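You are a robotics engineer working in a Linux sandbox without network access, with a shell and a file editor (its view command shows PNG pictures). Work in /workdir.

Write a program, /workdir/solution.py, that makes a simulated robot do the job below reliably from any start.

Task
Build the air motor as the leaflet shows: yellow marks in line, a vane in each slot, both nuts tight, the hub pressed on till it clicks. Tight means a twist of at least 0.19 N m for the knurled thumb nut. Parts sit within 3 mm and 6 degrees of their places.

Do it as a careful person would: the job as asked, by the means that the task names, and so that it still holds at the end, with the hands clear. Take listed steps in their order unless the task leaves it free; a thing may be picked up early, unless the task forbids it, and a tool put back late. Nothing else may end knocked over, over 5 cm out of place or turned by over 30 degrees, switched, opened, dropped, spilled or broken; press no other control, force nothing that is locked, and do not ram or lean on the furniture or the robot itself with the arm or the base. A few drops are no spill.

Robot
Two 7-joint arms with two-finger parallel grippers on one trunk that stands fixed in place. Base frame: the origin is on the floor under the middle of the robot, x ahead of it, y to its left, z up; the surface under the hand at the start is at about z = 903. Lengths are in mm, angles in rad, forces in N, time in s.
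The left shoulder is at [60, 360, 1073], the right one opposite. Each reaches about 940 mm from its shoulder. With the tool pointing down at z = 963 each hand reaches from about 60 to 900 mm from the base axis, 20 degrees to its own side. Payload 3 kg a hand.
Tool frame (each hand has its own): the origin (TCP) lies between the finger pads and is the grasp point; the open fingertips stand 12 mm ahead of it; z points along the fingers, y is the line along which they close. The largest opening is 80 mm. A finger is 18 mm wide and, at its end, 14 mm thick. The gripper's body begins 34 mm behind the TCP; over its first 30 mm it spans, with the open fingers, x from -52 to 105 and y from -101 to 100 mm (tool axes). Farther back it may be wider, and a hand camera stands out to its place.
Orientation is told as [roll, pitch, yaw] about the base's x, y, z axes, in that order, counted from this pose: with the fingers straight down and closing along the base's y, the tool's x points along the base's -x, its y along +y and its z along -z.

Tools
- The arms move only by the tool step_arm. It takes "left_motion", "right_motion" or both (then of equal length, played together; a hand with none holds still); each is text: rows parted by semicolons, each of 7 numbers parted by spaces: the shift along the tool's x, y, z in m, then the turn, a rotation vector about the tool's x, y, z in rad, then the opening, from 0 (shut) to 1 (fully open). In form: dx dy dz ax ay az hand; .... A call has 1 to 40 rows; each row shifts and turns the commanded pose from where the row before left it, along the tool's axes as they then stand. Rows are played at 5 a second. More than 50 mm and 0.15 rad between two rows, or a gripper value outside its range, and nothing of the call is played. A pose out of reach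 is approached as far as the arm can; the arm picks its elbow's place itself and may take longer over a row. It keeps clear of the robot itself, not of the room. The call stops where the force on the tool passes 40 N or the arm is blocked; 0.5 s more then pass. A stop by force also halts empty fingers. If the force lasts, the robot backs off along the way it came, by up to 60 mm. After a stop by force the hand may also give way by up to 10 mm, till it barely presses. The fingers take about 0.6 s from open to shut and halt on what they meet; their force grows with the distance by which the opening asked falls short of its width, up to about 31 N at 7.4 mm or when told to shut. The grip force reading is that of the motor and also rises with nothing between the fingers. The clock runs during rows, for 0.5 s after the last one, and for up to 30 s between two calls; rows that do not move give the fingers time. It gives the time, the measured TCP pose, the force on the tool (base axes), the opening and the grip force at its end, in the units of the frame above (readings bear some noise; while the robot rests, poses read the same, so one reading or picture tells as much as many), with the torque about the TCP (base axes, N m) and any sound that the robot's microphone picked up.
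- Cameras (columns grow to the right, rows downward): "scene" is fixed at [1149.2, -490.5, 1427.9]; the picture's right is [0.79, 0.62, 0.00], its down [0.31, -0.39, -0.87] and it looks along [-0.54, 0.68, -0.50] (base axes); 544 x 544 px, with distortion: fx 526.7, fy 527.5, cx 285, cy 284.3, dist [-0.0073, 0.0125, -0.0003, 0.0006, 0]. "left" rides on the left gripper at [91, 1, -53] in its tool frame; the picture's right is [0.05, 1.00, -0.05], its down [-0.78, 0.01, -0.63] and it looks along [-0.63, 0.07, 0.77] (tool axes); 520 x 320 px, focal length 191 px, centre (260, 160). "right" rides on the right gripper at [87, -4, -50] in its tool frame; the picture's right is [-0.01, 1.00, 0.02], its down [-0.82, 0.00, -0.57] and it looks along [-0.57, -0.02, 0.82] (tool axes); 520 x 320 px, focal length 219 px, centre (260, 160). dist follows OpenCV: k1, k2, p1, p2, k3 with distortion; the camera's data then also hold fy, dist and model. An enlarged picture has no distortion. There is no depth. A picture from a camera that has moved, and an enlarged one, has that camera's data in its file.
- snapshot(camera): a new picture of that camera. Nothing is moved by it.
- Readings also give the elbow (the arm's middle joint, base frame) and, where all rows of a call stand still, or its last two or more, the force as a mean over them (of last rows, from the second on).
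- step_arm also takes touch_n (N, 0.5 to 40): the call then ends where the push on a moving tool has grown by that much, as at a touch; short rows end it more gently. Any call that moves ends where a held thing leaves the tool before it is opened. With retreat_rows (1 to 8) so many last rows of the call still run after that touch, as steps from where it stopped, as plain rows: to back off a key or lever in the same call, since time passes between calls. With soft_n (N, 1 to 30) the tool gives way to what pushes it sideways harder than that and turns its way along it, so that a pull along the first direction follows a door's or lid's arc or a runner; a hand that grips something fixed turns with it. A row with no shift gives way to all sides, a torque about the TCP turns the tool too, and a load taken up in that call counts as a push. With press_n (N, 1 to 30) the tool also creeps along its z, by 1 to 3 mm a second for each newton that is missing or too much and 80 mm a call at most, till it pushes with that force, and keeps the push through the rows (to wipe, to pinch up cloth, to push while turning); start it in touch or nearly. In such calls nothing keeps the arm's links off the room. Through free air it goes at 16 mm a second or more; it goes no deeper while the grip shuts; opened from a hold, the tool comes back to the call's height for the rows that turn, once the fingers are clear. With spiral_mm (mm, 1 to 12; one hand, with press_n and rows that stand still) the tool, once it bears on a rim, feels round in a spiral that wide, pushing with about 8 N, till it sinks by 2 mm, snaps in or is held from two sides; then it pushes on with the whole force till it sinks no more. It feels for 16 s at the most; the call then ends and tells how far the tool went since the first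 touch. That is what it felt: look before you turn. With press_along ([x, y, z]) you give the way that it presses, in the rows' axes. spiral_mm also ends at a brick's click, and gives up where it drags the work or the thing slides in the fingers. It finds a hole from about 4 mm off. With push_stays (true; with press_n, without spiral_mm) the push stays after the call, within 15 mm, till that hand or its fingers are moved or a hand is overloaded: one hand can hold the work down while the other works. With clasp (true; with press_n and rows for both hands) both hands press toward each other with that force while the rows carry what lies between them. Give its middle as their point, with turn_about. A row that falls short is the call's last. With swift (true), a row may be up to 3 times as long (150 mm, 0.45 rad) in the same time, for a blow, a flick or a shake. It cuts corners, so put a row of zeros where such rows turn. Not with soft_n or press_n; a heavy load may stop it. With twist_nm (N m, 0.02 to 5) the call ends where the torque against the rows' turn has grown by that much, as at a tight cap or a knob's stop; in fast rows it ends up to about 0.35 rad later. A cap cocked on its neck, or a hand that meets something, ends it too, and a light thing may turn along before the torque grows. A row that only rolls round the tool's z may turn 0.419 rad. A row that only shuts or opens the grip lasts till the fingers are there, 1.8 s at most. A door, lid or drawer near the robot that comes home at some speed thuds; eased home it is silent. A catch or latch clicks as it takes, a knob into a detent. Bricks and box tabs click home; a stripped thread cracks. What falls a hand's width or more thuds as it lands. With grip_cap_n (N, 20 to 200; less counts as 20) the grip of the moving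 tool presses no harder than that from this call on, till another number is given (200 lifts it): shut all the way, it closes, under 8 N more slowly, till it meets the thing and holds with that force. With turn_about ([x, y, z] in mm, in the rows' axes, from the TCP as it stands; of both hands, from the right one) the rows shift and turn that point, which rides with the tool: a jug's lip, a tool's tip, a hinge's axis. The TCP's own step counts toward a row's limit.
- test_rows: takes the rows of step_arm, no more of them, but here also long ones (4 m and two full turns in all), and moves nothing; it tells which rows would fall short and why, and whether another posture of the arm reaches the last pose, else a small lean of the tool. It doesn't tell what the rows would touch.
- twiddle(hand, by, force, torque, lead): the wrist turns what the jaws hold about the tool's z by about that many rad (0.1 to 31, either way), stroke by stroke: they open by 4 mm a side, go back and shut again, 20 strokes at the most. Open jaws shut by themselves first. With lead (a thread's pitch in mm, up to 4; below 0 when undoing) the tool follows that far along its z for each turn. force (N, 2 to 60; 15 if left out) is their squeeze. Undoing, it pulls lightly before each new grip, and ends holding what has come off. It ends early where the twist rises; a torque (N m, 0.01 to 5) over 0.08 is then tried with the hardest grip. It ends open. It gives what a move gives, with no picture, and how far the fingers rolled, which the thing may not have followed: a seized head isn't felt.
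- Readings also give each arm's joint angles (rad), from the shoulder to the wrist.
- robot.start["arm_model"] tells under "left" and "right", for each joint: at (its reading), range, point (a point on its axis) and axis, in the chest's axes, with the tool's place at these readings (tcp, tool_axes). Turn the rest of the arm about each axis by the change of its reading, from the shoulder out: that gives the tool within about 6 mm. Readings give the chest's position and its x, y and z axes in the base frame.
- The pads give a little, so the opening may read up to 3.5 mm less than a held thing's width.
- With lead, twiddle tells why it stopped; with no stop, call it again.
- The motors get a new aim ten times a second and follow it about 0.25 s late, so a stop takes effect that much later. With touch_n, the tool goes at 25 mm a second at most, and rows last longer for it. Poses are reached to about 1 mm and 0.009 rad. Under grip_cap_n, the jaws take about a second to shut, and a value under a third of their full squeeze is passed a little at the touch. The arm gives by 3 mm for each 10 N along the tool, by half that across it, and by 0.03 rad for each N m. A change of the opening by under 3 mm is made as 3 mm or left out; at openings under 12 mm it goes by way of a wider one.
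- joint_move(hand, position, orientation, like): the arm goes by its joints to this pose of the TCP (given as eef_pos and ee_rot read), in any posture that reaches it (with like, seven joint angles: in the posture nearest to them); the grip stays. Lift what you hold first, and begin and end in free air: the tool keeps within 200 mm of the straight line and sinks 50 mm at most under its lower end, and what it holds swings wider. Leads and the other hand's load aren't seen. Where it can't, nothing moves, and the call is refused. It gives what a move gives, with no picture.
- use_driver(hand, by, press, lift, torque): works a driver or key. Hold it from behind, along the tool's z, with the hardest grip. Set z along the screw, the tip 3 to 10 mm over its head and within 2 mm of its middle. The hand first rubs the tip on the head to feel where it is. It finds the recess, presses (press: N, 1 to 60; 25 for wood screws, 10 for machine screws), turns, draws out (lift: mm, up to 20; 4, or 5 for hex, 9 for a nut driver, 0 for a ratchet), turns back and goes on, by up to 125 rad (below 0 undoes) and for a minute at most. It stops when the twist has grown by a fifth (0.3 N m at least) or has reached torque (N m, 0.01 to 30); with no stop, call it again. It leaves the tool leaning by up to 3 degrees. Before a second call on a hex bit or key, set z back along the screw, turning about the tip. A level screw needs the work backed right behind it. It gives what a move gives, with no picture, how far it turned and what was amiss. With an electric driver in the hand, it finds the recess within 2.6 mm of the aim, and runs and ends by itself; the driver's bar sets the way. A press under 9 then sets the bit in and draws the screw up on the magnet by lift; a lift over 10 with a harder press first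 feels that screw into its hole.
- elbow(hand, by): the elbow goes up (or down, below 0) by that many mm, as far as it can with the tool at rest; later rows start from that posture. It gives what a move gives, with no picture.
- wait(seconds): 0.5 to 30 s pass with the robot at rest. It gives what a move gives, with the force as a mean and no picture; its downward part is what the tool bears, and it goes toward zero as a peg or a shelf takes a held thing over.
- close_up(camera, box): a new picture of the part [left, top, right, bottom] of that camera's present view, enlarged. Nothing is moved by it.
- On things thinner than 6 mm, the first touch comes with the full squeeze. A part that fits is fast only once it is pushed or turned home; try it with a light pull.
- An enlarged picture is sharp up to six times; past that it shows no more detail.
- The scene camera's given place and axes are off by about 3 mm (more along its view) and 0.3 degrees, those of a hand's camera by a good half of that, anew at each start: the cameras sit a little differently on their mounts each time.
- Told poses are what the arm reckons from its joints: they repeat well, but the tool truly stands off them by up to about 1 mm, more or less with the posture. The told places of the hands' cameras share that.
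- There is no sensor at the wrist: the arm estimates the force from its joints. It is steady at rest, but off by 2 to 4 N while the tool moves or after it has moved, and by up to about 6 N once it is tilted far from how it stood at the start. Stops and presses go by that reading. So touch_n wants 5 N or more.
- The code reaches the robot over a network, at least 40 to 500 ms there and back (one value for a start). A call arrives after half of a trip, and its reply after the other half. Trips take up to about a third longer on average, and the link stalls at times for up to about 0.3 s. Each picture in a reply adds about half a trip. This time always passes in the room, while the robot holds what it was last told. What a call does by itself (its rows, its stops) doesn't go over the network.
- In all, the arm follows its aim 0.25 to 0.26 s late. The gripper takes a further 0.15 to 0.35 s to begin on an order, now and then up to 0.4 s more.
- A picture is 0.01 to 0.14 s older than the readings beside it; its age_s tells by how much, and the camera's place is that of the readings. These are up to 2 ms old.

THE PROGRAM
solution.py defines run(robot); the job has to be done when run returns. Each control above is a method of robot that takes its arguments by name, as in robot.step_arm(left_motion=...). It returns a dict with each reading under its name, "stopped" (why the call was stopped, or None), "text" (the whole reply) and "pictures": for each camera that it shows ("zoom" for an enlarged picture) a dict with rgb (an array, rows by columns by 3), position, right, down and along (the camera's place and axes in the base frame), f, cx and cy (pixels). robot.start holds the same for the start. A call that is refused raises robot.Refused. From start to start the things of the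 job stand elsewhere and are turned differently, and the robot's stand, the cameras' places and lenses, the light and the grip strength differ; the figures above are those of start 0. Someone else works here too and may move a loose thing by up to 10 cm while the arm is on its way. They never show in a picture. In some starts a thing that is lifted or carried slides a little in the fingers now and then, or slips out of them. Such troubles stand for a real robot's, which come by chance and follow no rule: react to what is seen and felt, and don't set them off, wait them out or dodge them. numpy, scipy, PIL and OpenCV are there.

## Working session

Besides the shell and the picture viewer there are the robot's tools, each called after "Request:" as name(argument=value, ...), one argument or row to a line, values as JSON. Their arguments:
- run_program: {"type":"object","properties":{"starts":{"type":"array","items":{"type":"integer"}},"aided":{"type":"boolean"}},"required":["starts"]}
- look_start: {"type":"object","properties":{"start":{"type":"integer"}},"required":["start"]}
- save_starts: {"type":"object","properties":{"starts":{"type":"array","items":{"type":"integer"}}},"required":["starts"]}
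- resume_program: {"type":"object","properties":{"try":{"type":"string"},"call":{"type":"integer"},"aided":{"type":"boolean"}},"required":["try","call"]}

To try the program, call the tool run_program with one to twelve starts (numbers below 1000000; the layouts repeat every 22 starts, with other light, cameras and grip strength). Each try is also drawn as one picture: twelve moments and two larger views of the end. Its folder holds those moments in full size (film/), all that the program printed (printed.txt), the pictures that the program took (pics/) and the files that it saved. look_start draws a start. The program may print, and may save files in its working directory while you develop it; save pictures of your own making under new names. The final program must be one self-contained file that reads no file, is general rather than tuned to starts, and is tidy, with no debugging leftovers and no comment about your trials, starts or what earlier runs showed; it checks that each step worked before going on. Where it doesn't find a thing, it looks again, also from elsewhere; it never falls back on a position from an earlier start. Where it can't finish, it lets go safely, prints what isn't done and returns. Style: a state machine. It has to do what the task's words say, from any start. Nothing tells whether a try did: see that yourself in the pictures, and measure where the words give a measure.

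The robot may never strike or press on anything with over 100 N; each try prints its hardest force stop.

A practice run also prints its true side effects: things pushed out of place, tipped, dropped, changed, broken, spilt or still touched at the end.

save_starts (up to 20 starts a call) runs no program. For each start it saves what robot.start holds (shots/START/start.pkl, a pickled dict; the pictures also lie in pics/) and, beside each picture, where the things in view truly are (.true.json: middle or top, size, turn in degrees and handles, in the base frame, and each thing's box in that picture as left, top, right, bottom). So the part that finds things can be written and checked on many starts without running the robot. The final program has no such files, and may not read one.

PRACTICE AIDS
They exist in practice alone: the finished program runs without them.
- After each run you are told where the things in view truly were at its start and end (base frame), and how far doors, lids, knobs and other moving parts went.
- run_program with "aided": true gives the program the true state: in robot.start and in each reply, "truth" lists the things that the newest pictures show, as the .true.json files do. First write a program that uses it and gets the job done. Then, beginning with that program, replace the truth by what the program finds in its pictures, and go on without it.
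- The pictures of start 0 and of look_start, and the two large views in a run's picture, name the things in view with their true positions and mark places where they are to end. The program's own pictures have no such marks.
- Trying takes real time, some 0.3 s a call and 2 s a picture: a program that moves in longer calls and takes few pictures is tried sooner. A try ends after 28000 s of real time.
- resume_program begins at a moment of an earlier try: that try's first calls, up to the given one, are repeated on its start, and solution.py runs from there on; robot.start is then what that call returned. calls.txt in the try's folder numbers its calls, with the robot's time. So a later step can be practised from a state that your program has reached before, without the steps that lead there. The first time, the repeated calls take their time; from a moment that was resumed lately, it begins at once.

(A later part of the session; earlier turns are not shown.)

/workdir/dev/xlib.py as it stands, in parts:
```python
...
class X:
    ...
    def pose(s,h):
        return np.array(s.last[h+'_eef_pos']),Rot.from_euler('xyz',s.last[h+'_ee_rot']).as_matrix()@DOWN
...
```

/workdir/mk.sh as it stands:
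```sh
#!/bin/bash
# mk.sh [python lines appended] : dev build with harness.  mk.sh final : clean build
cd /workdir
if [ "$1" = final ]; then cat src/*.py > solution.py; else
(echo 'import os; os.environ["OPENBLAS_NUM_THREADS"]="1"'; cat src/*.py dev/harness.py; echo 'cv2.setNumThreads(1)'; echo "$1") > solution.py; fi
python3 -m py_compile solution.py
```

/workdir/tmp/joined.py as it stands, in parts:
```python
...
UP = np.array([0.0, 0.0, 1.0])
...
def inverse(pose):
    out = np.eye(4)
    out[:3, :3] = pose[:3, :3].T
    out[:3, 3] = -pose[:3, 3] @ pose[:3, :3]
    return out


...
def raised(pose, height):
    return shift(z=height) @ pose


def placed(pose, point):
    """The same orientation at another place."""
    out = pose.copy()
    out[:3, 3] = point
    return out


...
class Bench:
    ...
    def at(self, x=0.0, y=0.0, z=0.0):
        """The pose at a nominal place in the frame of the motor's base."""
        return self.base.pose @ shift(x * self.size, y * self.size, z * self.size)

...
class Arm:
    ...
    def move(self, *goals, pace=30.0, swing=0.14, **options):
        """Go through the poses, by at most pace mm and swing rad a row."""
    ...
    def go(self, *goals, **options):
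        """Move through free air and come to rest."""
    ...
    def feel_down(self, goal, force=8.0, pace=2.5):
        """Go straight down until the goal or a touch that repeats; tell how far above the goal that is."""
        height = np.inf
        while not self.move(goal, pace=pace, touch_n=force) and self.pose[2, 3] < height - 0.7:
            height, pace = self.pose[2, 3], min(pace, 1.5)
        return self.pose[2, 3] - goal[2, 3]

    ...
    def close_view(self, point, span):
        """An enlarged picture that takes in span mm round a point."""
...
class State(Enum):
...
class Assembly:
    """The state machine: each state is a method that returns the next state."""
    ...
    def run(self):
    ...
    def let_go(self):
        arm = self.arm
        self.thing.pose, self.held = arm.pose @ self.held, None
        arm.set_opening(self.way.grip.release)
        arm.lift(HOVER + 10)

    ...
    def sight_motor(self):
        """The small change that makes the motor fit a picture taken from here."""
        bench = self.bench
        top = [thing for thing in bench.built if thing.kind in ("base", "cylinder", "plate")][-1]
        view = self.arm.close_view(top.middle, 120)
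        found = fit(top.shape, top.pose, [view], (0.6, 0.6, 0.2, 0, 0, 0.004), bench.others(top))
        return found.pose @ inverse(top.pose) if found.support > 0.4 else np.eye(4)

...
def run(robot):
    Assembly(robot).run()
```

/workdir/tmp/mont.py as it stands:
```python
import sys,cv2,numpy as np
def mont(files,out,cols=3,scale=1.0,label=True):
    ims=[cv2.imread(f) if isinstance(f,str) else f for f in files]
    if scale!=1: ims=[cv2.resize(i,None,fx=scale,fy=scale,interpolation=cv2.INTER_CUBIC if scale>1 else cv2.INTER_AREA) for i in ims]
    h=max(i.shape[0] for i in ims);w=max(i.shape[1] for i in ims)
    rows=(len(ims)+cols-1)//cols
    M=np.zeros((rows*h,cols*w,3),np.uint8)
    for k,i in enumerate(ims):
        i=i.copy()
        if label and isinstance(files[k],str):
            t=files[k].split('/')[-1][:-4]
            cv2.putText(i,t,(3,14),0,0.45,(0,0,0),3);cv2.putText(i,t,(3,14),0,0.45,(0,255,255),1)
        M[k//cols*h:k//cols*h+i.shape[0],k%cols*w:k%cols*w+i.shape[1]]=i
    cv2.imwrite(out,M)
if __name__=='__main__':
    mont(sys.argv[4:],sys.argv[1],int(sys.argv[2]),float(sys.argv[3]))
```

```bash
cd /workdir && cat src/h_states.py; cat dev/harness.py dev/common.py
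```

```text
# ---------------------------------------------------------------- the job


class State(Enum):
    RISE = auto()
    FIND_BASE = auto()
    SURVEY = auto()
    INSPECT = auto()
    SEARCH = auto()
    PLAN = auto()
    TURN_ROTOR = auto()
    GRASP = auto()
    CARRY = auto()
    SET_DOWN = auto()
    INSERT = auto()
    PRESS = auto()
    TIGHTEN = auto()
    CHECK = auto()
    RECOVER = auto()
    WITHDRAW = auto()
    END = auto()


@dataclass
class Step:
    """One part of the leaflet. Heights are nominal ones above the board."""
    name: str
    kind: str
    seat: float
    entry: float  # the part is brought in above this height
    short: tuple  # how far above its seat it may be let go, the better ones first
    leeway: float  # how much higher still it may stop and yet have entered
    straddle: int  # the opening with which the fingertips press on it
    then: State


STEPS = [
    Step("lower bearing", "bearing", DECK - POCKET_DEPTH, DECK, (4.8, 6.5), 2.5, 16, State.PRESS),
    Step("rotor", "rotor", ROTOR_FOOT, DECK, (0,), 1.5, 0, State.CHECK),
    Step("cylinder", "cylinder", DECK, SHAFT_TOP, (0, 5, 10), 3.0, 40, State.CHECK),
    *(Step(f"vane {k}", "vane", DECK, SHAFT_TOP, (10, 13, 18), 5.0, 0, State.CHECK) for k in (1, 2, 3, 4)),
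    Step("end plate", "plate", CYLINDER_TOP, SHAFT_TOP, (0, 4), 3.0, 30, State.CHECK),
    Step("upper bearing", "bearing", PLATE_TOP - POCKET_DEPTH, SHAFT_TOP, (4.8, 8), 18.0, 17, State.PRESS),
    *(Step(f"nut {k}", "nut", PLATE_TOP, SHAFT_TOP, (0,), 13.0, 0, State.TIGHTEN) for k in (1, 2)),
    Step("hub", "hub", PLATE_TOP, SHAFT_TOP, (0,), 17.0, 0, State.PRESS),
]
SETBACKS = 3


class Assembly:
    """The state machine: each state is a method that returns the next state."""

    def __init__(self, robot):
        self.robot = robot
        self.arms = [Arm(robot, name) for name in ("left", "right")]
        self.out = set(self.arms)
        self.todo = list(STEPS)
        self.state, self.retry, self.setbacks = State.RISE, State.RISE, 0
        self.bench = self.arm = self.thing = self.way = self.held = self.goal = None

    def run(self):
        while self.state is not State.END:
            try:
                self.state = getattr(self, self.state.name.lower())()
            except (Setback, self.robot.Refused) as setback:
                print(f"{self.step.name}: {setback}")
                self.setbacks += 1
                self.state = State.RECOVER if self.setbacks <= SETBACKS else State.END

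    @property
    def step(self):
        return self.todo[0]

    def use(self, arm):
        """Work with this arm from now on, with the other one out of the way."""
        for other in self.out - {arm}:
            self.park(other)
        self.arm, self.out = arm, {arm}
        return arm

    def park(self, arm):
        pose = shift(400, 450 * arm.side, 1290) @ DOWN
        travel(self.bench, arm, pose, arm.chain.postures([pose])[0][0])

    def look(self, point, span, distance=90.0, offsets=((0.6, 0.6), (-0.1, -0.5))):
        """Close views of a point from several places."""
        views, arms = [], self.arms
        for ahead, aside in offsets:
            arm, reach = plan_look(self.bench, arms, point, (ahead * distance, aside * distance, distance))
            self.use(arm).opening = WIDEST
            travel(self.bench, arm, reach.pose, reach.joints)
            views.append(arm.close_view(point, span))
            arms = [arm]
        return views

    def hover_over(self, pose, depth, opening):
        """Bring a hand, as upright as can be, over a place on the motor; return its pose at the place itself."""
        leans = np.radians([0, 4, -4, 8, -8, 12, -12, 16, -16])
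        tools = np.vstack([pose @ spins(36) @ DOWN @ turn(y=lean) @ shift(z=-depth) for lean in leans])
        site = Site(self.bench, pose[:3, 3], self.thing)
        costs = site.crowding(raised(tools, 3), opening) + 3 * np.abs(leans).repeat(36)
        arm, reach = min(((arm, site.best_reach(arm, tools, costs + 0.2 * (arm is not self.arm), HOVER))
                          for arm in self.arms), key=lambda way: way[1].cost)
        if np.isinf(reach.cost):
            raise Setback("no hand can be brought over it")
        self.use(arm).opening = opening
        travel(self.bench, arm, raised(reach.pose, HOVER), reach.joints)
        return reach.pose

    def rise(self):
        for arm in self.arms:
            arm.go(raised(arm.aim, max(1290 - arm.pose[2, 3], 0)), shift(520, 190 * arm.side, 1290) @ DOWN)
            arm.calibrate()
        return State.FIND_BASE

    def find_base(self):
        found = find_base([arm.wide_view() for arm in self.arms])
        self.bench = Bench(found.pose, found.size)
        views = self.look(self.bench.at(z=40)[:3, 3], 150, 130, ((0.5, 0.8), (-0.3, 0), (0.5, -0.8)))
        base = self.bench.base
        poses = twisted(base.shape, base.pose, lattice((0, 0, 0.03), 0.015))
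        pose = hunt(base.shape, poses, views, lattice((6, 6, 9), 1.5), 1.5)
        found = fit(base.shape, pose, views, (4, 4, 4, 0, 0, 0.05), widths=(2, 1, 0.5, 0.3, 0.2), size_spread=0.03)
        self.bench = Bench(found.pose, found.size * self.bench.size)
        return State.SURVEY

    def survey(self):
        bench, tiles, pairs = self.bench, [], []
        for k, x in enumerate(self.arm.side * np.array([-300, -150, 0, 150, 300])):
            eye = bench.at(x, -170 + 50 * (k % 2), 400) @ turn(z=np.pi / 2) @ DOWN @ turn(y=0.2)
            arm = self.use(self.arms[int(eye[1, 3] < 0)])
            eye = eye @ shift(*-arm.mount[:3, 3])
            poses = [shift(*back * unit(arm.chain.shoulder - eye[:3, 3]) * [1, 1, 0]) @ eye for back in range(0, 300, 20)]
            joints, reached = arm.chain.postures(poses)
            travel(bench, arm, poses[reached.argmax()], joints[reached.argmax()])
            wide = arm.wide_view()
            tiles.append(arm.close_view(bench.at(0.85 * x, 80)[:3, 3], 230))
            arm.go(shift(-35, 35 * np.sign(-x or 1)) @ arm.aim)
            pairs.append((wide, arm.wide_view()))
            tiles.append(arm.close_view(bench.at(0.85 * x, -115)[:3, 3], 290))
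        return self.take_stock(tiles, pairs)

    def inspect(self):
        bench = self.bench
        self.retry = State.INSPECT
        self.thing = thing = next(thing for thing in bench.loose if thing.kind == self.step.kind)
        views = self.look(thing.middle, 2 * thing.shape.reach + 25)
        found = refine(bench, thing, views)
        if found.support < 0.5:
            raise Setback("it is not where it was")
        thing.pose = found.pose
        return State.PLAN

    def seats(self):
        """The free places of the present part, each with a cost. Vanes have most room far from the mark."""
        bench, step = self.bench, self.step
        if step.kind == "vane":
            first = yaw_of(bench.fitted("rotor")[0].pose[:3, 0]) - yaw_of(bench.base.pose[:3, 0])
            seats = [(bench.at(z=step.seat) @ turn(z=angle) @ shift((VANE_RADIUS + np.sin(angle)) * bench.size),
                      1 - np.sin(angle)) for angle in first + np.arange(4) * np.pi / 2]
        else:
            seats = [(bench.at(x, 0, step.seat), 0) for x in ((-STUD_X, STUD_X) if step.kind == "nut" else (0,))]
        return [(seat, cost) for seat, cost in seats
                if all(length((seat - thing.pose)[:2, 3]) > 8 or abs((seat - thing.pose)[2, 3]) > 30
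                       for thing in bench.fitted(step.kind))]

    def goals(self):
        step = self.step
        ways = [(raised(pose, short), cost + 0.1 * (short - step.short[0]))
                for seat, cost in self.seats() if cost < CRAMPED
                for pose in likenesses(step.kind, seat) for short in step.short]
        poses, costs = map(np.array, zip(*ways))
        rise = (step.entry - step.seat) * self.bench.size - step.short[0] + 10
        return Goals(poses, costs, rise, np.radians(17) if step.kind in ("nut", "hub") else STEEPEST_LEAN)

    def plan(self):
        bench, thing = self.bench, self.thing
        if min(cost for _, cost in self.seats()) > CRAMPED:
            return State.TURN_ROTOR
        self.way, self.relay = plan_move(bench, self.arms, thing, self.goals()), False
        for attitude in attitudes_of(thing.kind):
            if not self.way:
                self.way, self.relay = plan_relay(bench, self.arms, thing, attitude), True
        if not self.way:
            raise Setback("no hand can take it to its place")
        return State.GRASP

    def turn_rotor(self):
        """Turn the rotor by its shaft till an empty slot faces away from the mark."""
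        bench, vane = self.bench, self.thing
        self.thing = rotor = bench.fitted("rotor")[0]
        slot = min(self.seats(), key=lambda entry: entry[1])[0]
        angle = wrapped(yaw_of(bench.base.pose[:3, 1]) - yaw_of(slot[:3, 0]))
        tool = self.hover_over(bench.at(z=SHAFT_TOP - 10), 0, 22)
        arm = self.arm
        arm.feel_down(tool, pace=4)
        arm.twiddle(by=-angle, force=10)
        arm.lift(HOVER + 10)
        self.spin_rotor(angle)
        self.sight_rotor()
        self.thing = vane
        return State.PLAN

    def spin_rotor(self, angle):
        for thing in self.bench.fitted("rotor") + self.bench.fitted("vane"):
            thing.pose = turned(thing.pose, angle * UP, self.bench.base.pose[:3, 3])

    def sight_rotor(self):
        """See how the slots stand now; return the change that makes the rotor fit this picture."""
        bench = self.bench
        rotor = bench.fitted("rotor")[0]
        view = self.arm.close_view(bench.at(z=CYLINDER_TOP + 8)[:3, 3], 70)
        others, before = bench.others(rotor), rotor.pose
        poses = twisted(rotor.shape, before, lattice((0, 0, 0.78), 0.052))
        pose = hunt(rotor.shape, poses, [view], lattice((1.7, 1.7, 0), 0.8), 0.8, others)
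        found = fit(rotor.shape, pose, [view], (0.7, 0.7, 0.2, 0.004, 0.004, 0.05), others)
        self.spin_rotor(turn_between(before, found.pose)[2])
        return found.pose @ inverse(before)

    def grasp(self):
        bench, thing, way = self.bench, self.thing, self.way
        arm = self.use(way.arm)
        arm.opening = way.grip.opening
        travel(bench, arm, raised(way.pick.pose, HOVER), way.pick.joints)
        view = arm.close_view(thing.middle, 2 * thing.shape.reach + 15)
        found = fit(thing.shape, thing.pose, [view], (0.5, 0.5, 0.15, 0.005, 0.005, 0.01), bench.others(thing))
        if found.support < 0.45:
            raise Setback("it is not where it was")
        tool, thing.pose = found.pose @ inverse(thing.pose) @ way.pick.pose, found.pose
        if arm.feel_down(tool) > 3:
            raise Setback("the fingers met something on their way down")
        arm.set_opening(0)
        self.held = inverse(arm.pose) @ thing.pose
        self.check_grip()
        arm.lift(HOVER + 40 * (thing.kind == "rotor" and tilt_of(thing.pose) > 0.3))
        self.measure_held(way.held)
        return State.CARRY

    def check_grip(self):
        if not -min(4, 0.6 * self.way.grip.width) < self.arm.width - self.way.grip.width < 3:
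            self.held = None
            raise Setback("it is not between the fingers")

    def measure_held(self, *guesses):
        """See how the part sits between the fingers."""
        self.check_grip()
        arm, thing, depth = self.arm, self.thing, self.way.grip.depth
        shape, others, guesses = thing.shape, self.bench.others(thing), [*guesses, self.held]
        views = [arm.close_view(carry(arm.pose @ guesses[0], shape.middle), 2.2 * shape.reach + 15)]
        poses = [arm.pose @ shift(z=depth) @ turn(y=swing) @ shift(z=-depth) @ guess
                 for guess in guesses for swing in np.radians(np.arange(-36, 37, 4))]
        slid = hunt(shape, poses, views, lattice((6, 0, 9), 1.2) @ arm.pose[:3, :3].T, 1.0, others)
        fits = [fit(shape, pose, views, (1.0, 0.4, 0.5, 0.04, 0.05, 0.02), others, axes=arm.pose)
                for pose in (slid, *arm.pose @ guesses)]
        found = max(fits, key=lambda entry: entry.support - 0.05 * (entry is fits[0]))
        if found.support < 0.45:
            raise Setback("it sits badly between the fingers")
        thing.pose, self.held = found.pose, inverse(arm.pose) @ found.pose

    def carry(self):
        bench, arm, thing = self.bench, self.arm, self.thing
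        goals = self.way.goals
        site = Site(bench, goals.poses[0, :3, 3], thing)
        reach = Reach(np.inf)
        for extra in (0, 2, 5, 10):
            tools = raised(goals.poses, extra) @ inverse(self.held)
            costs = site.crowding(tools, self.way.grip.release, goals.steepest + 0.1) + goals.costs + 0.3 * extra
            trial = site.best_reach(arm, tools, costs, goals.rise - extra)
            if trial.cost < reach.cost:
                reach, self.goal, rise = trial, trial.pose @ self.held, goals.rise - extra
        if np.isinf(reach.cost):
            raise Setback("as it is held, it cannot be brought to its place")
        travel(bench, arm, raised(reach.pose, rise), reach.joints, thing)
        self.measure_held()
        return State.SET_DOWN if self.relay else State.INSERT

    def let_go(self):
        arm = self.arm
        self.thing.pose, self.held = arm.pose @ self.held, None
        arm.set_opening(self.way.grip.release)
        arm.lift(HOVER + 10)

    def set_down(self):
        self.setbacks += 0.5
        if self.setbacks > SETBACKS + 1:
            raise Setback("it cannot be brought into a better place")
        self.arm.feel_down(raised(self.goal @ inverse(self.held), -0.5))
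        self.let_go()
        self.thing.pose = settled(self.bench, self.thing)
        return State.INSPECT

    def sight_motor(self):
        """The small change that makes the motor fit a picture taken from here."""
        bench = self.bench
        top = [thing for thing in bench.built if thing.kind in ("base", "cylinder", "plate")][-1]
        view = self.arm.close_view(top.middle, 120)
        found = fit(top.shape, top.pose, [view], (0.6, 0.6, 0.2, 0, 0, 0.004), bench.others(top))
        return found.pose @ inverse(top.pose) if found.support > 0.4 else np.eye(4)

    def insert(self):
        arm, step = self.arm, self.step
        goal = (self.sight_rotor() if step.kind == "vane" else self.sight_motor()) @ self.goal
        tool = goal @ inverse(self.held)
        arm.go(raised(tool, arm.aim[2, 3] - tool[2, 3] - 3), pace=3)
        left = arm.feel_down(tool)
        print("LEFT", step.name, left)
        if left > step.leeway:
            arm.push_down(10, spiral_mm=3)
            left = arm.pose[2, 3] - tool[2, 3]
            if left > step.leeway:
                left = arm.feel_down(raised(arm.aim, -left))
            print("LEFT", step.name, left)
        if left > step.leeway:
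            raise Setback("it did not go in")
        self.retry = State.CHECK
        if step.kind != "nut":
            self.let_go()
        self.thing.pose = placed(goal, [*goal[:2, 3], self.bench.at(z=step.seat)[2, 3]])
        return step.then

    def press(self):
        thing = self.thing
        tool = self.hover_over(raised(thing.pose, thing.shape.height), FINGERTIP, self.step.straddle)
        arm = self.arm
        arm.feel_down(tool, pace=3)
        print("TOUCHED", arm.pose[2, 3] - tool[2, 3])
        arm.move(raised(tool, -12), pace=1, touch_n=30)
        print("PRESSED", arm.pose[2, 3] - tool[2, 3])
        arm.lift(HOVER + 10)
        return State.CHECK

    def tighten(self):
        arm = self.arm
        for _ in range(5):
            arm.twiddle(by=31, lead=1.0, torque=0.3)
            print("TWIDDLE", arm.pose[2, 3] - self.thing.pose[2, 3], arm.reply["stopped"])
            arm.close_view(self.thing.middle, 60)
            if arm.reply["stopped"]:
                break
        self.held = None
        arm.lift(HOVER + 10)
        return State.CHECK

    def check(self):
        bench, thing = self.bench, self.thing
        shape, others = thing.shape, bench.others(thing)
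        views = [self.arm.close_view(carry(thing.pose, shape.height * UP), 2 * shape.reach + 30)]
        poses = twisted(shape, thing.pose, lattice((0, 0, 1.05 * (thing.kind in ("rotor", "hub"))), 0.08))
        pose = hunt(shape, poses, views, lattice((1, 1, 10), 1) + 8 * UP, 1.0, others)
        found = fit(shape, pose, views, (0.5, 0.5, 1, 0.02, 0.02, 0.05), others)
        print("CHECK", self.step.name, found.support, (found.pose - thing.pose)[:3, 3], np.degrees(tilt_of(found.pose)))
        if thing.kind == "rotor":
            thing.pose = turned(thing.pose, turn_between(thing.pose, found.pose) * UP)
        bench.loose.remove(thing)
        bench.built.append(thing)
        self.todo.pop(0)
        self.setbacks = 0
        return State.INSPECT if self.todo else State.WITHDRAW

    def recover(self):
        arm = self.arm
        if self.held is not None:
            self.thing.pose = arm.pose @ self.held
            travel(self.bench, arm, raised(self.way.pick.pose, HOVER), self.way.pick.joints, self.thing)
            arm.feel_down(self.way.pick.pose)
            self.let_go()
        return self.retry

    def withdraw(self):
        for arm in self.out:
            self.park(arm)
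        return State.END


def run(robot):
    Assembly(robot).run()
"""Dev only: logs calls and fits, saves overlays and checkpoints. exec'd after the joined source."""
import sys,os,pickle,time,re,traceback,glob
np.set_printoptions(precision=2,suppress=True,linewidth=220)
MAXCALLS=650; MAXWALL=3600; T0=time.time()
class Proxy:
    def __init__(s,r,n=0): s.r=r; s.start=r.start; s.Refused=r.Refused; s.n=n
    def __getattr__(s,name):
        def call(**k):
            s.n+=1
            if s.n>MAXCALLS or time.time()-T0>MAXWALL: raise RuntimeError('guard')
            r=getattr(s.r,name)(**k)
            if name not in('snapshot','close_up'):
                h=k.get('hand') or ('left' if 'left_motion' in k else 'right')
                m=k.get(h+'_motion','')
                o={a:(np.round(b,2).tolist() if a!='hand' else b) for a,b in k.items() if 'motion' not in a}
                extra=[l for l in r['text'].splitlines() if not re.match(r'(left|right)[_ ](eef|ee_|cont|ft_|grip|joint|elbow|mean)|chest|time_s|stops so',l)]
                print(f"  #{s.n} {r['time_s']:.0f}s {name[:4]} {h[0]} {m.count(';')+1}r {o or ''} p{np.array(r[h+'_eef_pos'])} F{np.array(r[h+'_contact_force'])} T{np.array(r[h+'_ft_torque'])} w{r[h+'_gripper_width']} q{np.array(r[h+'_joint angles'])[[2,3,6]]}",re.sub(r'the force on the tool changed by as much.*?tool got','touch',' / '.join(extra))[:500])
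            return r
        return call
_fit=fit; SHOW=[0]
def overlay(view,shape,pose,others,size=1.):
    im=np.ascontiguousarray(view.rgb[...,::-1].clip(0,255).astype('u1'))
    for q in view.project(view.outline(shape,pose,1.0 if shape.reach<45 else 2.0,others,size)[0]):
        if np.abs(q).max()<2000: cv2.circle(im,tuple(int(x) for x in np.round(q*16)),9,(0,255,0),-1,cv2.LINE_AA,4)
    return im
def fit(shape,pose,views,spread,others=(),**k):
    f=_fit(shape,pose,views,spread,others,**k)
    who=sys._getframe(1).f_code.co_name
    if who not in QUIET and not (who=='find_base' and len(views)==2):
        A=k.get('axes',np.eye(4))[:3,:3]
        kind=[n for n,s in (JOB.bench.shapes.items() if JOB.bench else []) if s is shape]
        SHOW[0]+=1
        print(f"  fit{SHOW[0]:03d} {who} {kind} sup {f.support:.2f} d{(carry(f.pose,shape.middle)-carry(pose,shape.middle))@A} r{np.degrees(turn_between(pose,f.pose))@A} at{carry(f.pose,shape.middle)} tilt {np.degrees(tilt_of(f.pose)):.1f}"+(f" size {f.size:.4f}" if abs(f.size-1)>1e-4 else ''))
        cv2.imwrite(f'fits/{SHOW[0]:03d}.jpg',np.hstack([overlay(v,shape,f.pose,others,f.size) for v in views[:3]]))
    return f
QUIET={'find_parts','<listcomp>','<genexpr>'}
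_find=find_parts
def find_parts(bench,kind,*a,**k):
    t=time.process_time(); r=_find(bench,kind,*a,**k)
    print('  found',kind,f'{time.process_time()-t:.1f}s',' | '.join(f'{m:.2f} {t.middle.round()} t{np.degrees(tilt_of(t.pose)):.0f}' for m,t in r)); return r
_plan=plan_move
def plan_move(*a,**k):
    t=time.process_time(); p=_plan(*a,**k)
    print(f'  plan {time.process_time()-t:.1f}s',p and f'{p.arm.name} cost {p.cost:.2f} grip {p.grip.cost:.2f} at{p.grip.pose[:3,3]} z{p.grip.pose[:3,2]} pick {p.pick.cost:.2f} z{p.pick.pose[:3,2]} x{p.pick.pose[:3,0]}'); return p
class Saver(pickle.Pickler):
    def persistent_id(s,o):
        if isinstance(o,Proxy): return 'robot'
        if isinstance(o,View): return 'none'
        if isinstance(o,State): return 'state:'+o.name
        if isinstance(o,Step): return 'step:'+o.name
        if isinstance(o,type) and globals().get(o.__name__) is o and o.__module__==__name__: return 'class:'+o.__name__
class Loader(pickle.Unpickler):
    def persistent_load(s,p):
        k,_,n=p.partition(':')
        return {'robot':lambda:ROBOT,'none':lambda:None,'state':lambda:State[n],'class':lambda:globals()[n],'step':lambda:[x for x in STEPS if x.name==n][0]}[k]()
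_view_of=Arm.view_of
def view_of(self,picture):
    v=_view_of(self,picture)
    with open('views.pkl','ab') as f: pickle.dump(dict(n=ROBOT.n,state=JOB.state.name,step=JOB.todo[0].name if JOB.todo else '',hand=self.name,tool=self.pose,width=self.width,pose=v.pose,f=picture['f'],cx=picture['cx'],cy=picture['cy'],png=cv2.imencode('.png',np.ascontiguousarray(picture['rgb']))[1]),f)
    return v
Arm.view_of=view_of
def run(robot):
    global JOB,ROBOT
    out=sys.stdout; sys.stdout=open('log.txt','w',buffering=1)
    os.makedirs('fits',exist_ok=True); os.makedirs('ck',exist_ok=True)
    ROBOT=Proxy(robot)
    if robot.start['time_s']>1:
        JOB=Loader(open(f'/workdir/runs/{RESUME[0]}/ck/{RESUME[1]}.pkl','rb')).load(); ROBOT.n=int(RESUME[1].split('_')[0])
    else: JOB=Assembly(ROBOT)
    def wrap(name):
        f=getattr(Assembly,name)
        def g(self):
            step=self.todo[0].name if self.todo else 'done'
            print(f'== {name} ({step}) call {ROBOT.n} cpu {time.process_time():.0f}')
            Saver(open(f'ck/{ROBOT.n}_{name}.pkl','wb')).dump(self)
            if (name,step)==STOP or name==STOP: return State.END
            return f(self)
        setattr(Assembly,name,g)
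    for st in State:
        if hasattr(Assembly,st.name.lower()): wrap(st.name.lower())
    try:
        if 'experiment' in globals(): experiment(JOB)
        else: JOB.run()
    except Exception: traceback.print_exc(file=sys.stdout); print(traceback.format_exc()[-300:],file=out)
    import resource
    print('todo',len(JOB.todo),'calls',ROBOT.n,f'cpu {time.process_time():.0f}','MB',resource.getrusage(0).ru_maxrss//1024,file=out); sys.stdout=out
RESUME=STOP=None
def truth_stock(self,tiles,pairs):
    sys.path.insert(0,'/workdir/dev'); from common import truth_of
    b=self.bench
    greys=np.median([board_colour(v,b) for v in tiles[1::2]],axis=0)
    for v in tiles: v.grey=greys
    for t in truth_of(START)['things']:
        S=b.shapes[t['kind']]; A=turn(z=np.radians(t['yaw'])); c=np.array(t['centre'])
        pose=placed(A,c-A[:3,:3]@S.middle)
        if t['tilt']>4:
            poses=[shift(*c)@q@turn(y=np.radians(t['tilt']))@inverse(q)@A@shift(*-S.middle) for q in spins(24)]
            vs=views_of(tiles,c,3)
            pose=max((_fit(S,q,vs,(1.5,1.5,1,.1,.1,.15),widths=(1.5,.8,.4,.3)) for q in poses),key=lambda f:f.support).pose
        b.loose.append(Thing(t['kind'],S,pose))
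    b.clutter=np.vstack([smudges(b,tiles)]+[carry(b.at(-550,y,(y+100)*1.4),lattice((200,0,0),8)) for y in range(-100,101,8)])
    return State.INSPECT
START=int(re.search(r'start(\d+)',os.getcwd()+'start0').group(1))
import os,sys,pickle,glob,json,re,time
os.environ['OPENBLAS_NUM_THREADS']='1'
sys.path.insert(0,'/workdir/tmp')
from mont import mont
import types
def load(pat='*'):
    src=''.join(open(f).read() for f in sorted(glob.glob(f'/workdir/src/{pat}.py')))
    open('/workdir/tmp/joined.py','w').write(src)
    m=types.ModuleType('joined'); sys.modules['joined']=m
    exec(compile(src,'/workdir/tmp/joined.py','exec'),m.__dict__)
    return {k:v for k,v in m.__dict__.items() if not k.startswith('__')}
import numpy as np,cv2
np.set_printoptions(precision=2,suppress=True,linewidth=200)
def draw(view,items,im=None,others=(),step=1.0,size=1.0):
    im=np.ascontiguousarray(view.rgb[...,::-1].clip(0,255).astype('u1')) if im is None else im
    for k,(shape,pose) in enumerate(items):
        for q in view.project(view.outline(shape,pose,step,others,size)[0]):
            if np.abs(q).max()<2000: cv2.circle(im,tuple(int(x) for x in np.round(q*16)),9,(0,255,0),-1,cv2.LINE_AA,4)
    return im
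NAMES={'ball bearing':'bearing','slotted rotor':'rotor','red motor cylinder':'cylinder','rotor vane':'vane','motor end plate':'plate','knurled thumb nut':'nut','orange drive hub':'hub','air motor base':'base'}
def truth_of(n):
    n%=22
    th={(t['name'],tuple(t['centre'])):t for c in ['scene','right','left'] for t in json.load(open(f'/workdir/shots/{n}/pics/000_{c}.true.json'))['things']}
    b=sorted([np.array(k[1]) for k in th if 'bearing' in k[0]],key=lambda p:p[1])
    cy=[t for t in th.values() if 'cylinder' in t['name']][0]
    u=(b[1]-b[0])/np.linalg.norm(b[1]-b[0]); s=cy['size'][0]/104; v=np.array([u[1],-u[0],0])
    base=b[0]+s*(-129.5*u+110*v-np.array([0,0,11]))
    return dict(base=base,yaw=np.arctan2(-u[1],-u[0]),s=s,things=[dict(t,kind=NAMES[t['name']]) for t in th.values() if t['name'] in NAMES and t['name']!='air motor base'])
def dev():
    """joined source + checkpoint loader + view loader"""
    G=load('*')
    class L(pickle.Unpickler):
        def persistent_load(s,p):
            k,_,n=p.partition(':')
            return {'robot':lambda:None,'none':lambda:None,'state':lambda:G['State'].__members__.get(n),'class':lambda:G[n],'step':lambda:[x for x in G['STEPS'] if x.name==n][0]}[k]()
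    def ck(run,name): return L(open(glob.glob(f'/workdir/runs/{run}/ck/{name}*.pkl')[0],'rb')).load()
    def entries(run):
        out=[]
        with open(glob.glob(f'/workdir/runs/{run}/views.pkl')[0],'rb') as f:
            while True:
                try: out.append(pickle.load(f))
                except EOFError: return out
    def view(e):
        return G['View'](dict(e,rgb=cv2.imdecode(e['png'],1)),e['pose'],[(G['fingers'](round(e['width'])),e['tool'])])
    G.update(ck=ck,entries=entries,mkview=view); return G
```

```bash
cd /workdir && nproc && free -g && ls runs | tail -20 && ls runs/017_start1/ck && tail -5 runs/017_start1/calls.txt && grep -n "" runs/017_start1/calls.txt | sed -n '250,262p' | cut -c1-150
```

```text
2
               total        used        free      shared  buff/cache   available
Mem:               3           0           3           0           0           3
Swap:              0           0           0
012_start1
012_start10
012_start18
013_start1
014_start1
014_start10
014_start6
015_start1
016_start0
016_start1
016_start10
016_start13
016_start15
016_start16
016_start18
016_start21
016_start3
016_start5
016_start7
017_start1
221_insert.pkl
227_press.pkl
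232_check.pkl
233_inspect.pkl
237_grasp.pkl
237_plan.pkl
243_carry.pkl
245_insert.pkl
249_tighten.pkl
256_check.pkl
257_inspect.pkl
261_grasp.pkl
261_plan.pkl
267_carry.pkl
268_recover.pkl
272_inspect.pkl
272 637.4 s step_arm
273 639.4 s step_arm
274 639.5 s close_up
275 641.8 s step_arm
276 641.9 s close_up
250:250 519.3 s twiddle
251:251 519.3 s close_up
252:252 580.3 s twiddle
253:253 580.4 s close_up
254:254 607.0 s twiddle
255:255 607.0 s close_up
256:256 609.2 s step_arm
257:257 609.3 s close_up
258:258 613.7 s step_arm
259:259 613.8 s close_up
260:260 616.0 s step_arm
261:261 616.1 s close_up
262:262 618.9 s step_arm
```

```bash
cd /workdir && cat tmp/vs.py tmp/mont.py tmp/st.py dev/plantest.py dev/findtest.py
```

```text
import sys; sys.path.insert(0,'/workdir/dev')
from common import *
globals().update(dev())
run,a,b=sys.argv[1],int(sys.argv[2]),int(sys.argv[3]); sc=float(sys.argv[4]) if sys.argv[4:] else .8
es=[e for e in entries(run) if a<=e['n']<=b]
ims=[np.ascontiguousarray(cv2.imdecode(e['png'],1)[...,::-1]) for e in es]
for im,e in zip(ims,es): cv2.putText(im,f"{e['n']} {e['state']}",(4,18),0,.6,(0,255,255),2)
c=4 if len(ims)>6 else 3
ims+=[0*ims[0]]*(-len(ims)%c)
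cv2.imwrite('/workdir/tmp/m.png',cv2.resize(np.vstack([np.hstack(ims[k:k+c]) for k in range(0,len(ims),c)]),None,fx=sc,fy=sc,interpolation=cv2.INTER_AREA))
import sys,cv2,numpy as np
def mont(files,out,cols=3,scale=1.0,label=True):
    ims=[cv2.imread(f) if isinstance(f,str) else f for f in files]
    if scale!=1: ims=[cv2.resize(i,None,fx=scale,fy=scale,interpolation=cv2.INTER_CUBIC if scale>1 else cv2.INTER_AREA) for i in ims]
    h=max(i.shape[0] for i in ims);w=max(i.shape[1] for i in ims)
    rows=(len(ims)+cols-1)//cols
    M=np.zeros((rows*h,cols*w,3),np.uint8)
    for k,i in enumerate(ims):
        i=i.copy()
        if label and isinstance(files[k],str):
            t=files[k].split('/')[-1][:-4]
            cv2.putText(i,t,(3,14),0,0.45,(0,0,0),3);cv2.putText(i,t,(3,14),0,0.45,(0,255,255),1)
        M[k//cols*h:k//cols*h+i.shape[0],k%cols*w:k%cols*w+i.shape[1]]=i
    cv2.imwrite(out,M)
if __name__=='__main__':
    mont(sys.argv[4:],sys.argv[1],int(sys.argv[2]),float(sys.argv[3]))
import sys; sys.path.insert(0,'/workdir/dev')
from common import *
globals().update(dev())
run=sys.argv[1]
es=[e for e in entries(run) if e['state']=='SURVEY']
job=ck(run,'*_inspect'); bench=job.bench
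vs=[mkview(e) for e in es]
for v in vs[3:9]: print(board_colour(v,bench).round())
def stereo(views,low,high):
    cloud=[]
    shades=[np.log(v.rgb+12) for v in views]
    shades=[s-cv2.blur(s,(15,15)) for s in shades]
    for view,shade in zip(views,shades):
        energy=view.tensor[...,0]+view.tensor[...,2]
        rows,cols=np.nonzero(energy[::3,::3]>2.5)
        pixels=3.*np.c_[cols,rows]
        rays=np.c_[(pixels-view.centre)/view.focal,np.ones(len(pixels))]@view.pose[:3,:3].T
        keep=view.inside(pixels,6)&(rays[:,2]<-0.2)&view.unscreened(view.eye+200*rays)
        pixels,rays=pixels[keep],rays[keep]
        patch=lattice((4,4),2)
        own=sample(shade,pixels[:,None]+patch); own-=own.mean(1,keepdims=True); own=own.reshape(len(own),-1)
        fan=rays[:,None]+np.c_[patch/view.focal,np.zeros(len(patch))]@view.pose[:3,:3].T
        fan/=-fan[...,2:]
        drops=1/np.linspace(1/(view.eye[2]-low),1/(view.eye[2]-high),NL)
        near=sorted((k for k in range(len(views)) if views[k] is not view),key=lambda k:length(views[k].eye-view.eye))[:3]
        match=np.zeros((len(near),len(drops),len(pixels)),np.float32)
        for i,k in enumerate(near):
            for j,drop in enumerate(drops):
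                seen=views[k].project(view.eye+drop*fan)
                other=sample(shades[k],seen); other-=other.mean(1,keepdims=True); other=other.reshape(len(own),-1)
                match[i,j]=views[k].inside(seen[:,12],4)*2*(own*other).sum(1)/((own**2).sum(1)+(other**2).sum(1)+1e-6)
        match=np.sort(match,0)[-2]
        best=match.argmax(0); top=match.max(0)
        rival=np.where(np.abs(np.arange(len(drops))[:,None]-best)>8,match,-1).max(0)
        ok=(top>0.75)&(rival<top-0.15)
        cloud.append((view.eye+drops[best][:,None]*fan[:,12])[ok])
    return np.vstack(cloud)
NL=160
t=time.time(); c=stereo(vs[::3],bench.table_top-25,bench.table_top+270); print(time.time()-t,len(c))
l=carry(inverse(bench.base.pose),c); h=c[:,2]-bench.table_top
im=np.full((700,1400,3),255,'u1')
for p,z in sorted(zip(l.tolist(),h),key=lambda a:a[1]):
    col=(200,200,200) if z<18 else cv2.applyColorMap(np.uint8([[min(z*1.6,255)]]),cv2.COLORMAP_JET)[0,0].tolist()
    cv2.circle(im,(int(700-p[0]),int(300+p[1])),2,col,-1)
cv2.imwrite('tmp/m.png',im)
from common import *
G=load('*'); globals().update(G)
rng=np.random.default_rng(int(os.environ.get('SEED',0)))
class R: pass
for n in (map(int,sys.argv[1:]) if sys.argv[1:] else range(22)):
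    T=truth_of(n); r=R(); r.start=pickle.load(open(f'/workdir/shots/{n}/start.pkl','rb'))
    job=Assembly(r); b=job.bench=Bench(shift(*T['base'])@turn(z=T['yaw']),T['s'])
    b.clutter=carry(b.at(-55,-105,3),lattice((155,10,0),4))
    for t in T['things']:
        S=b.shapes[t['kind']]; yaw=np.radians(t['yaw']) if t['tilt']<20 else rng.uniform(0,6.28)
        A=turn(z=yaw)@turn(y=np.radians(t['tilt']))
        b.loose.append(Thing(t['kind'],S,placed(A,np.array(t['centre'])-A[:3,:3]@S.middle)))
    out=[];t0=time.time()
    while job.todo:
        st=job.step; th=next(t for t in b.loose if t.kind==st.kind); job.thing=th; o=[]
        for k in range(4):
            try:
                if job.plan() is State.TURN_ROTOR:
                    e=sorted(job.seats(),key=lambda e:e[1])[:1]
                    job.spin_rotor(wrapped(yaw_of(b.base.pose[:3,1])-yaw_of(1.1*e[0][0][:3,0]+e[-1][0][:3,0]))); o.append('T'); continue
            except Setback: o.append('NONE'); break
            p=job.way; o.append(f"{p.arm.name[0]}{p.cost:.1f}/{180-np.degrees(tilt_of(p.pick.pose)):.0f}")
            if not job.relay: break
            site=Site(b,p.goals.poses[0,:3,3],th); tools=p.goals.poses@inverse(p.held)
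            re=site.best_reach(p.arm,tools,site.crowding(raised(tools,1),p.grip.release)+p.goals.costs,20)
            if re.pose is None: o.append('BAD'); break
            th.pose=p.goals.poses[re.index]; th.pose=settled(b,th)
        out.append(st.kind[:3]+':'+'>'.join(o))
        th.pose=min(job.seats(),key=lambda s:s[1])[0]; b.loose.remove(th)
        if st.kind=='rotor': th.pose=th.pose@turn(z=.1)
        b.built.append(th)
        job.todo.pop(0)
    print(n,' '.join(out),f'{time.time()-t0:.0f}s',flush=True)
from common import *
globals().update(load('[a-g]_*'))
for n in map(int,sys.argv[1:]):
    L=pickle.load(open(f'/workdir/runs/008_start{n}/log.pkl','rb')); T=truth_of(n)
    err={}
    def tool(e):
        P=shift(*e['pose'][0]);P[:3,:3]=e['pose'][1]; return P
    for e in L:
        if e['tag']=='fingers':
            v=View(e['pic'],camera_pose(e['pic'])); t=tool(e); tips=fingertip_edges(80); moves=lattice((4.1,)*3,.8)
            g=shift(*moves[scan(tips,t,moves,[v],.6,step=1.).argmax()])@t
            f=fit(tips,g,[v],(2,2,2,.002,.002,.002),widths=(.8,.4,.2,.15)); err[e['hand']]=inverse(f.pose)@t; print('cal',f.support,err[e['hand']][:3,3])
    V={k:[View(e['pic'],tool(e)@err[e['hand']]@inverse(tool(e))@camera_pose(e['pic']),[(fingers(80),tool(e))]) for e in L if e['tag']==k] for k in('home','wide','tile')}
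    t=time.time(); f=find_base(V['home']); print('base',f.support,f.pose[:3,3]-T['base'],f.size-T['s'],wrapped(yaw_of(f.pose[:3,0])-T['yaw']),time.time()-t)
    b=Bench(f.pose,f.size)
    f=fit(b.base.shape,f.pose,views_of(V['tile'],b.base.middle,6),(4,4,4,0,0,.05),widths=(2,1,.5,.3),size_spread=.03)
    b=Bench(f.pose,f.size*b.size);print('base',f.support,f.pose[:3,3]-T['base'],b.size-T['s'])
    area=lambda step:carry(b.at(0,-5),lattice((360,230,0),step))
    for kind,count in dict(cylinder=1,plate=1,rotor=1,hub=1,bearing=2,vane=4,nut=2).items():
        t=time.time(); F=find_parts(b,kind,V['tile'],area,count); tr=[x for x in T['things'] if x['kind']==kind]
        print(kind,f'{time.time()-t:.1f}s',[x['tilt'] for x in tr],' | '.join(f"{s:.2f} {fl:.2f} d{min([length(th.middle-x['centre']) for x in tr]+[999]):.0f} t{np.degrees(tilt_of(th.pose)):.0f}" for s,fl,th in F[:count+4]))
        k=0
        for s,fl,th in F:
            if k<count and all(length(th.middle-o.middle)>12 for o in b.loose): b.loose.append(th);k+=1
    mont([draw(v,b.others(),step=2.) for v in V['tile'][:9]],f'/workdir/tmp/a.png',3,1.)
```

```bash
cd /workdir && cat > tmp/exp_hub.py <<'EOF'
RESUME=('017_start1','257_inspect')
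MAXCALLS=330
def insert(self):
    arm, step = self.arm, self.step
    goal = self.sight_motor() @ self.goal
    tool = goal @ inverse(self.held)
    arm.go(raised(tool, arm.aim[2, 3] - tool[2, 3] - 3), pace=3)
    left = arm.feel_down(tool)
    print("LEFT", step.name, left)
    arm.close_view(goal[:3,3]+20*UP,70)
    arm.move(raised(tool,-14),pace=1,touch_n=32)
    print("PRESSED", arm.pose[2, 3] - tool[2, 3], arm.reply['text'])
    arm.close_view(goal[:3,3]+20*UP,70)
    self.let_go()
    self.thing.pose = placed(goal, [*goal[:2, 3], self.bench.at(z=step.seat)[2, 3]])
    return State.CHECK
Assembly.insert=insert
def experiment(job):
    job.todo.pop(0); job.bench.loose=[t for t in job.bench.loose if t.kind!='nut']
    job.run()
EOF
./mk.sh "$(cat tmp/exp_hub.py)"
```

```text
(no output)
```

Request:
resume_program(
  try="017_start1",
  call=257,
  aided=true,
)

```text
start 1: the program ran to its end; ended at 684 s after 38 calls; force stops 0; side effects: none; picture: runs/018_start1/film.png
truly, at the start (base frame, mm): ball bearing middle [630.0, -93.0, 915.0], turned -101.0 degrees; ball bearing middle [643.0, -27.0, 915.0], turned -101.0 degrees; slotted rotor middle [804.0, -77.0, 942.0], turned 20.0 degrees; red motor cylinder middle [793.0, -8.0, 924.0], turned 24.0 degrees; rotor vane middle [594.0, -153.0, 923.0], turned 79.0 degrees; rotor vane middle [595.0, -181.0, 923.0], turned 72.0 degrees; rotor vane middle [602.0, -236.0, 923.0], turned 79.0 degrees; rotor vane middle [571.0, -293.0, 923.0], turned 92.0 degrees; motor end plate middle [697.0, -422.0, 918.0], turned -101.0 degrees; knurled thumb nut middle [588.0, -444.0, 912.0], turned -173.0 degrees; knurled thumb nut middle [544.0, -408.0, 912.0], turned -28.0 degrees; orange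 drive hub middle [743.0, -119.0, 915.0], turned -143.0 degrees; motor leaflet middle [777.0, 297.0, 1026.0], turned -101.0 degrees; vice jaw middle [465.0, -635.0, 962.0], slid to 0.0 (shut 0.0, open 80.0); vice screw bar middle [391.0, -621.0, 939.0], turned to 0.0 degrees (shut 0.0, open 200.0); pipe plug middle [882.0, 51.0, 899.0], turned -43.0 degrees
truly, at the end (base frame, mm): ball bearing middle [709.0, -235.0, 982.0], turned -132.0 degrees; red motor cylinder middle [709.0, -235.0, 954.0], turned -101.0 degrees; motor end plate middle [709.0, -235.0, 979.0], turned -101.0 degrees; knurled thumb nut middle [702.0, -272.0, 993.0], turned -75.0 degrees; knurled thumb nut middle [545.0, -408.0, 912.0], turned -28.0 degrees; orange drive hub middle [709.0, -235.0, 1004.0], turned -31.0 degrees; vice jaw middle [465.0, -635.0, 962.0], slid to 0.0 (shut 0.0, open 80.0); vice screw bar middle [391.0, -621.0, 939.0], turned to 0.0 degrees (shut 0.0, open 200.0)
truly, parts that move: vice jaw slides from 0 (shut) to 80 (open) mm: 0 at the start, 0 to 0 on the way, 0 at the end; vice screw bar turns from 0 (shut) to 200 (open) degrees: 0 at the start, 0 to 0 on the way, 0 at the end
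todo 0 calls 295 cpu 7 MB 127
```

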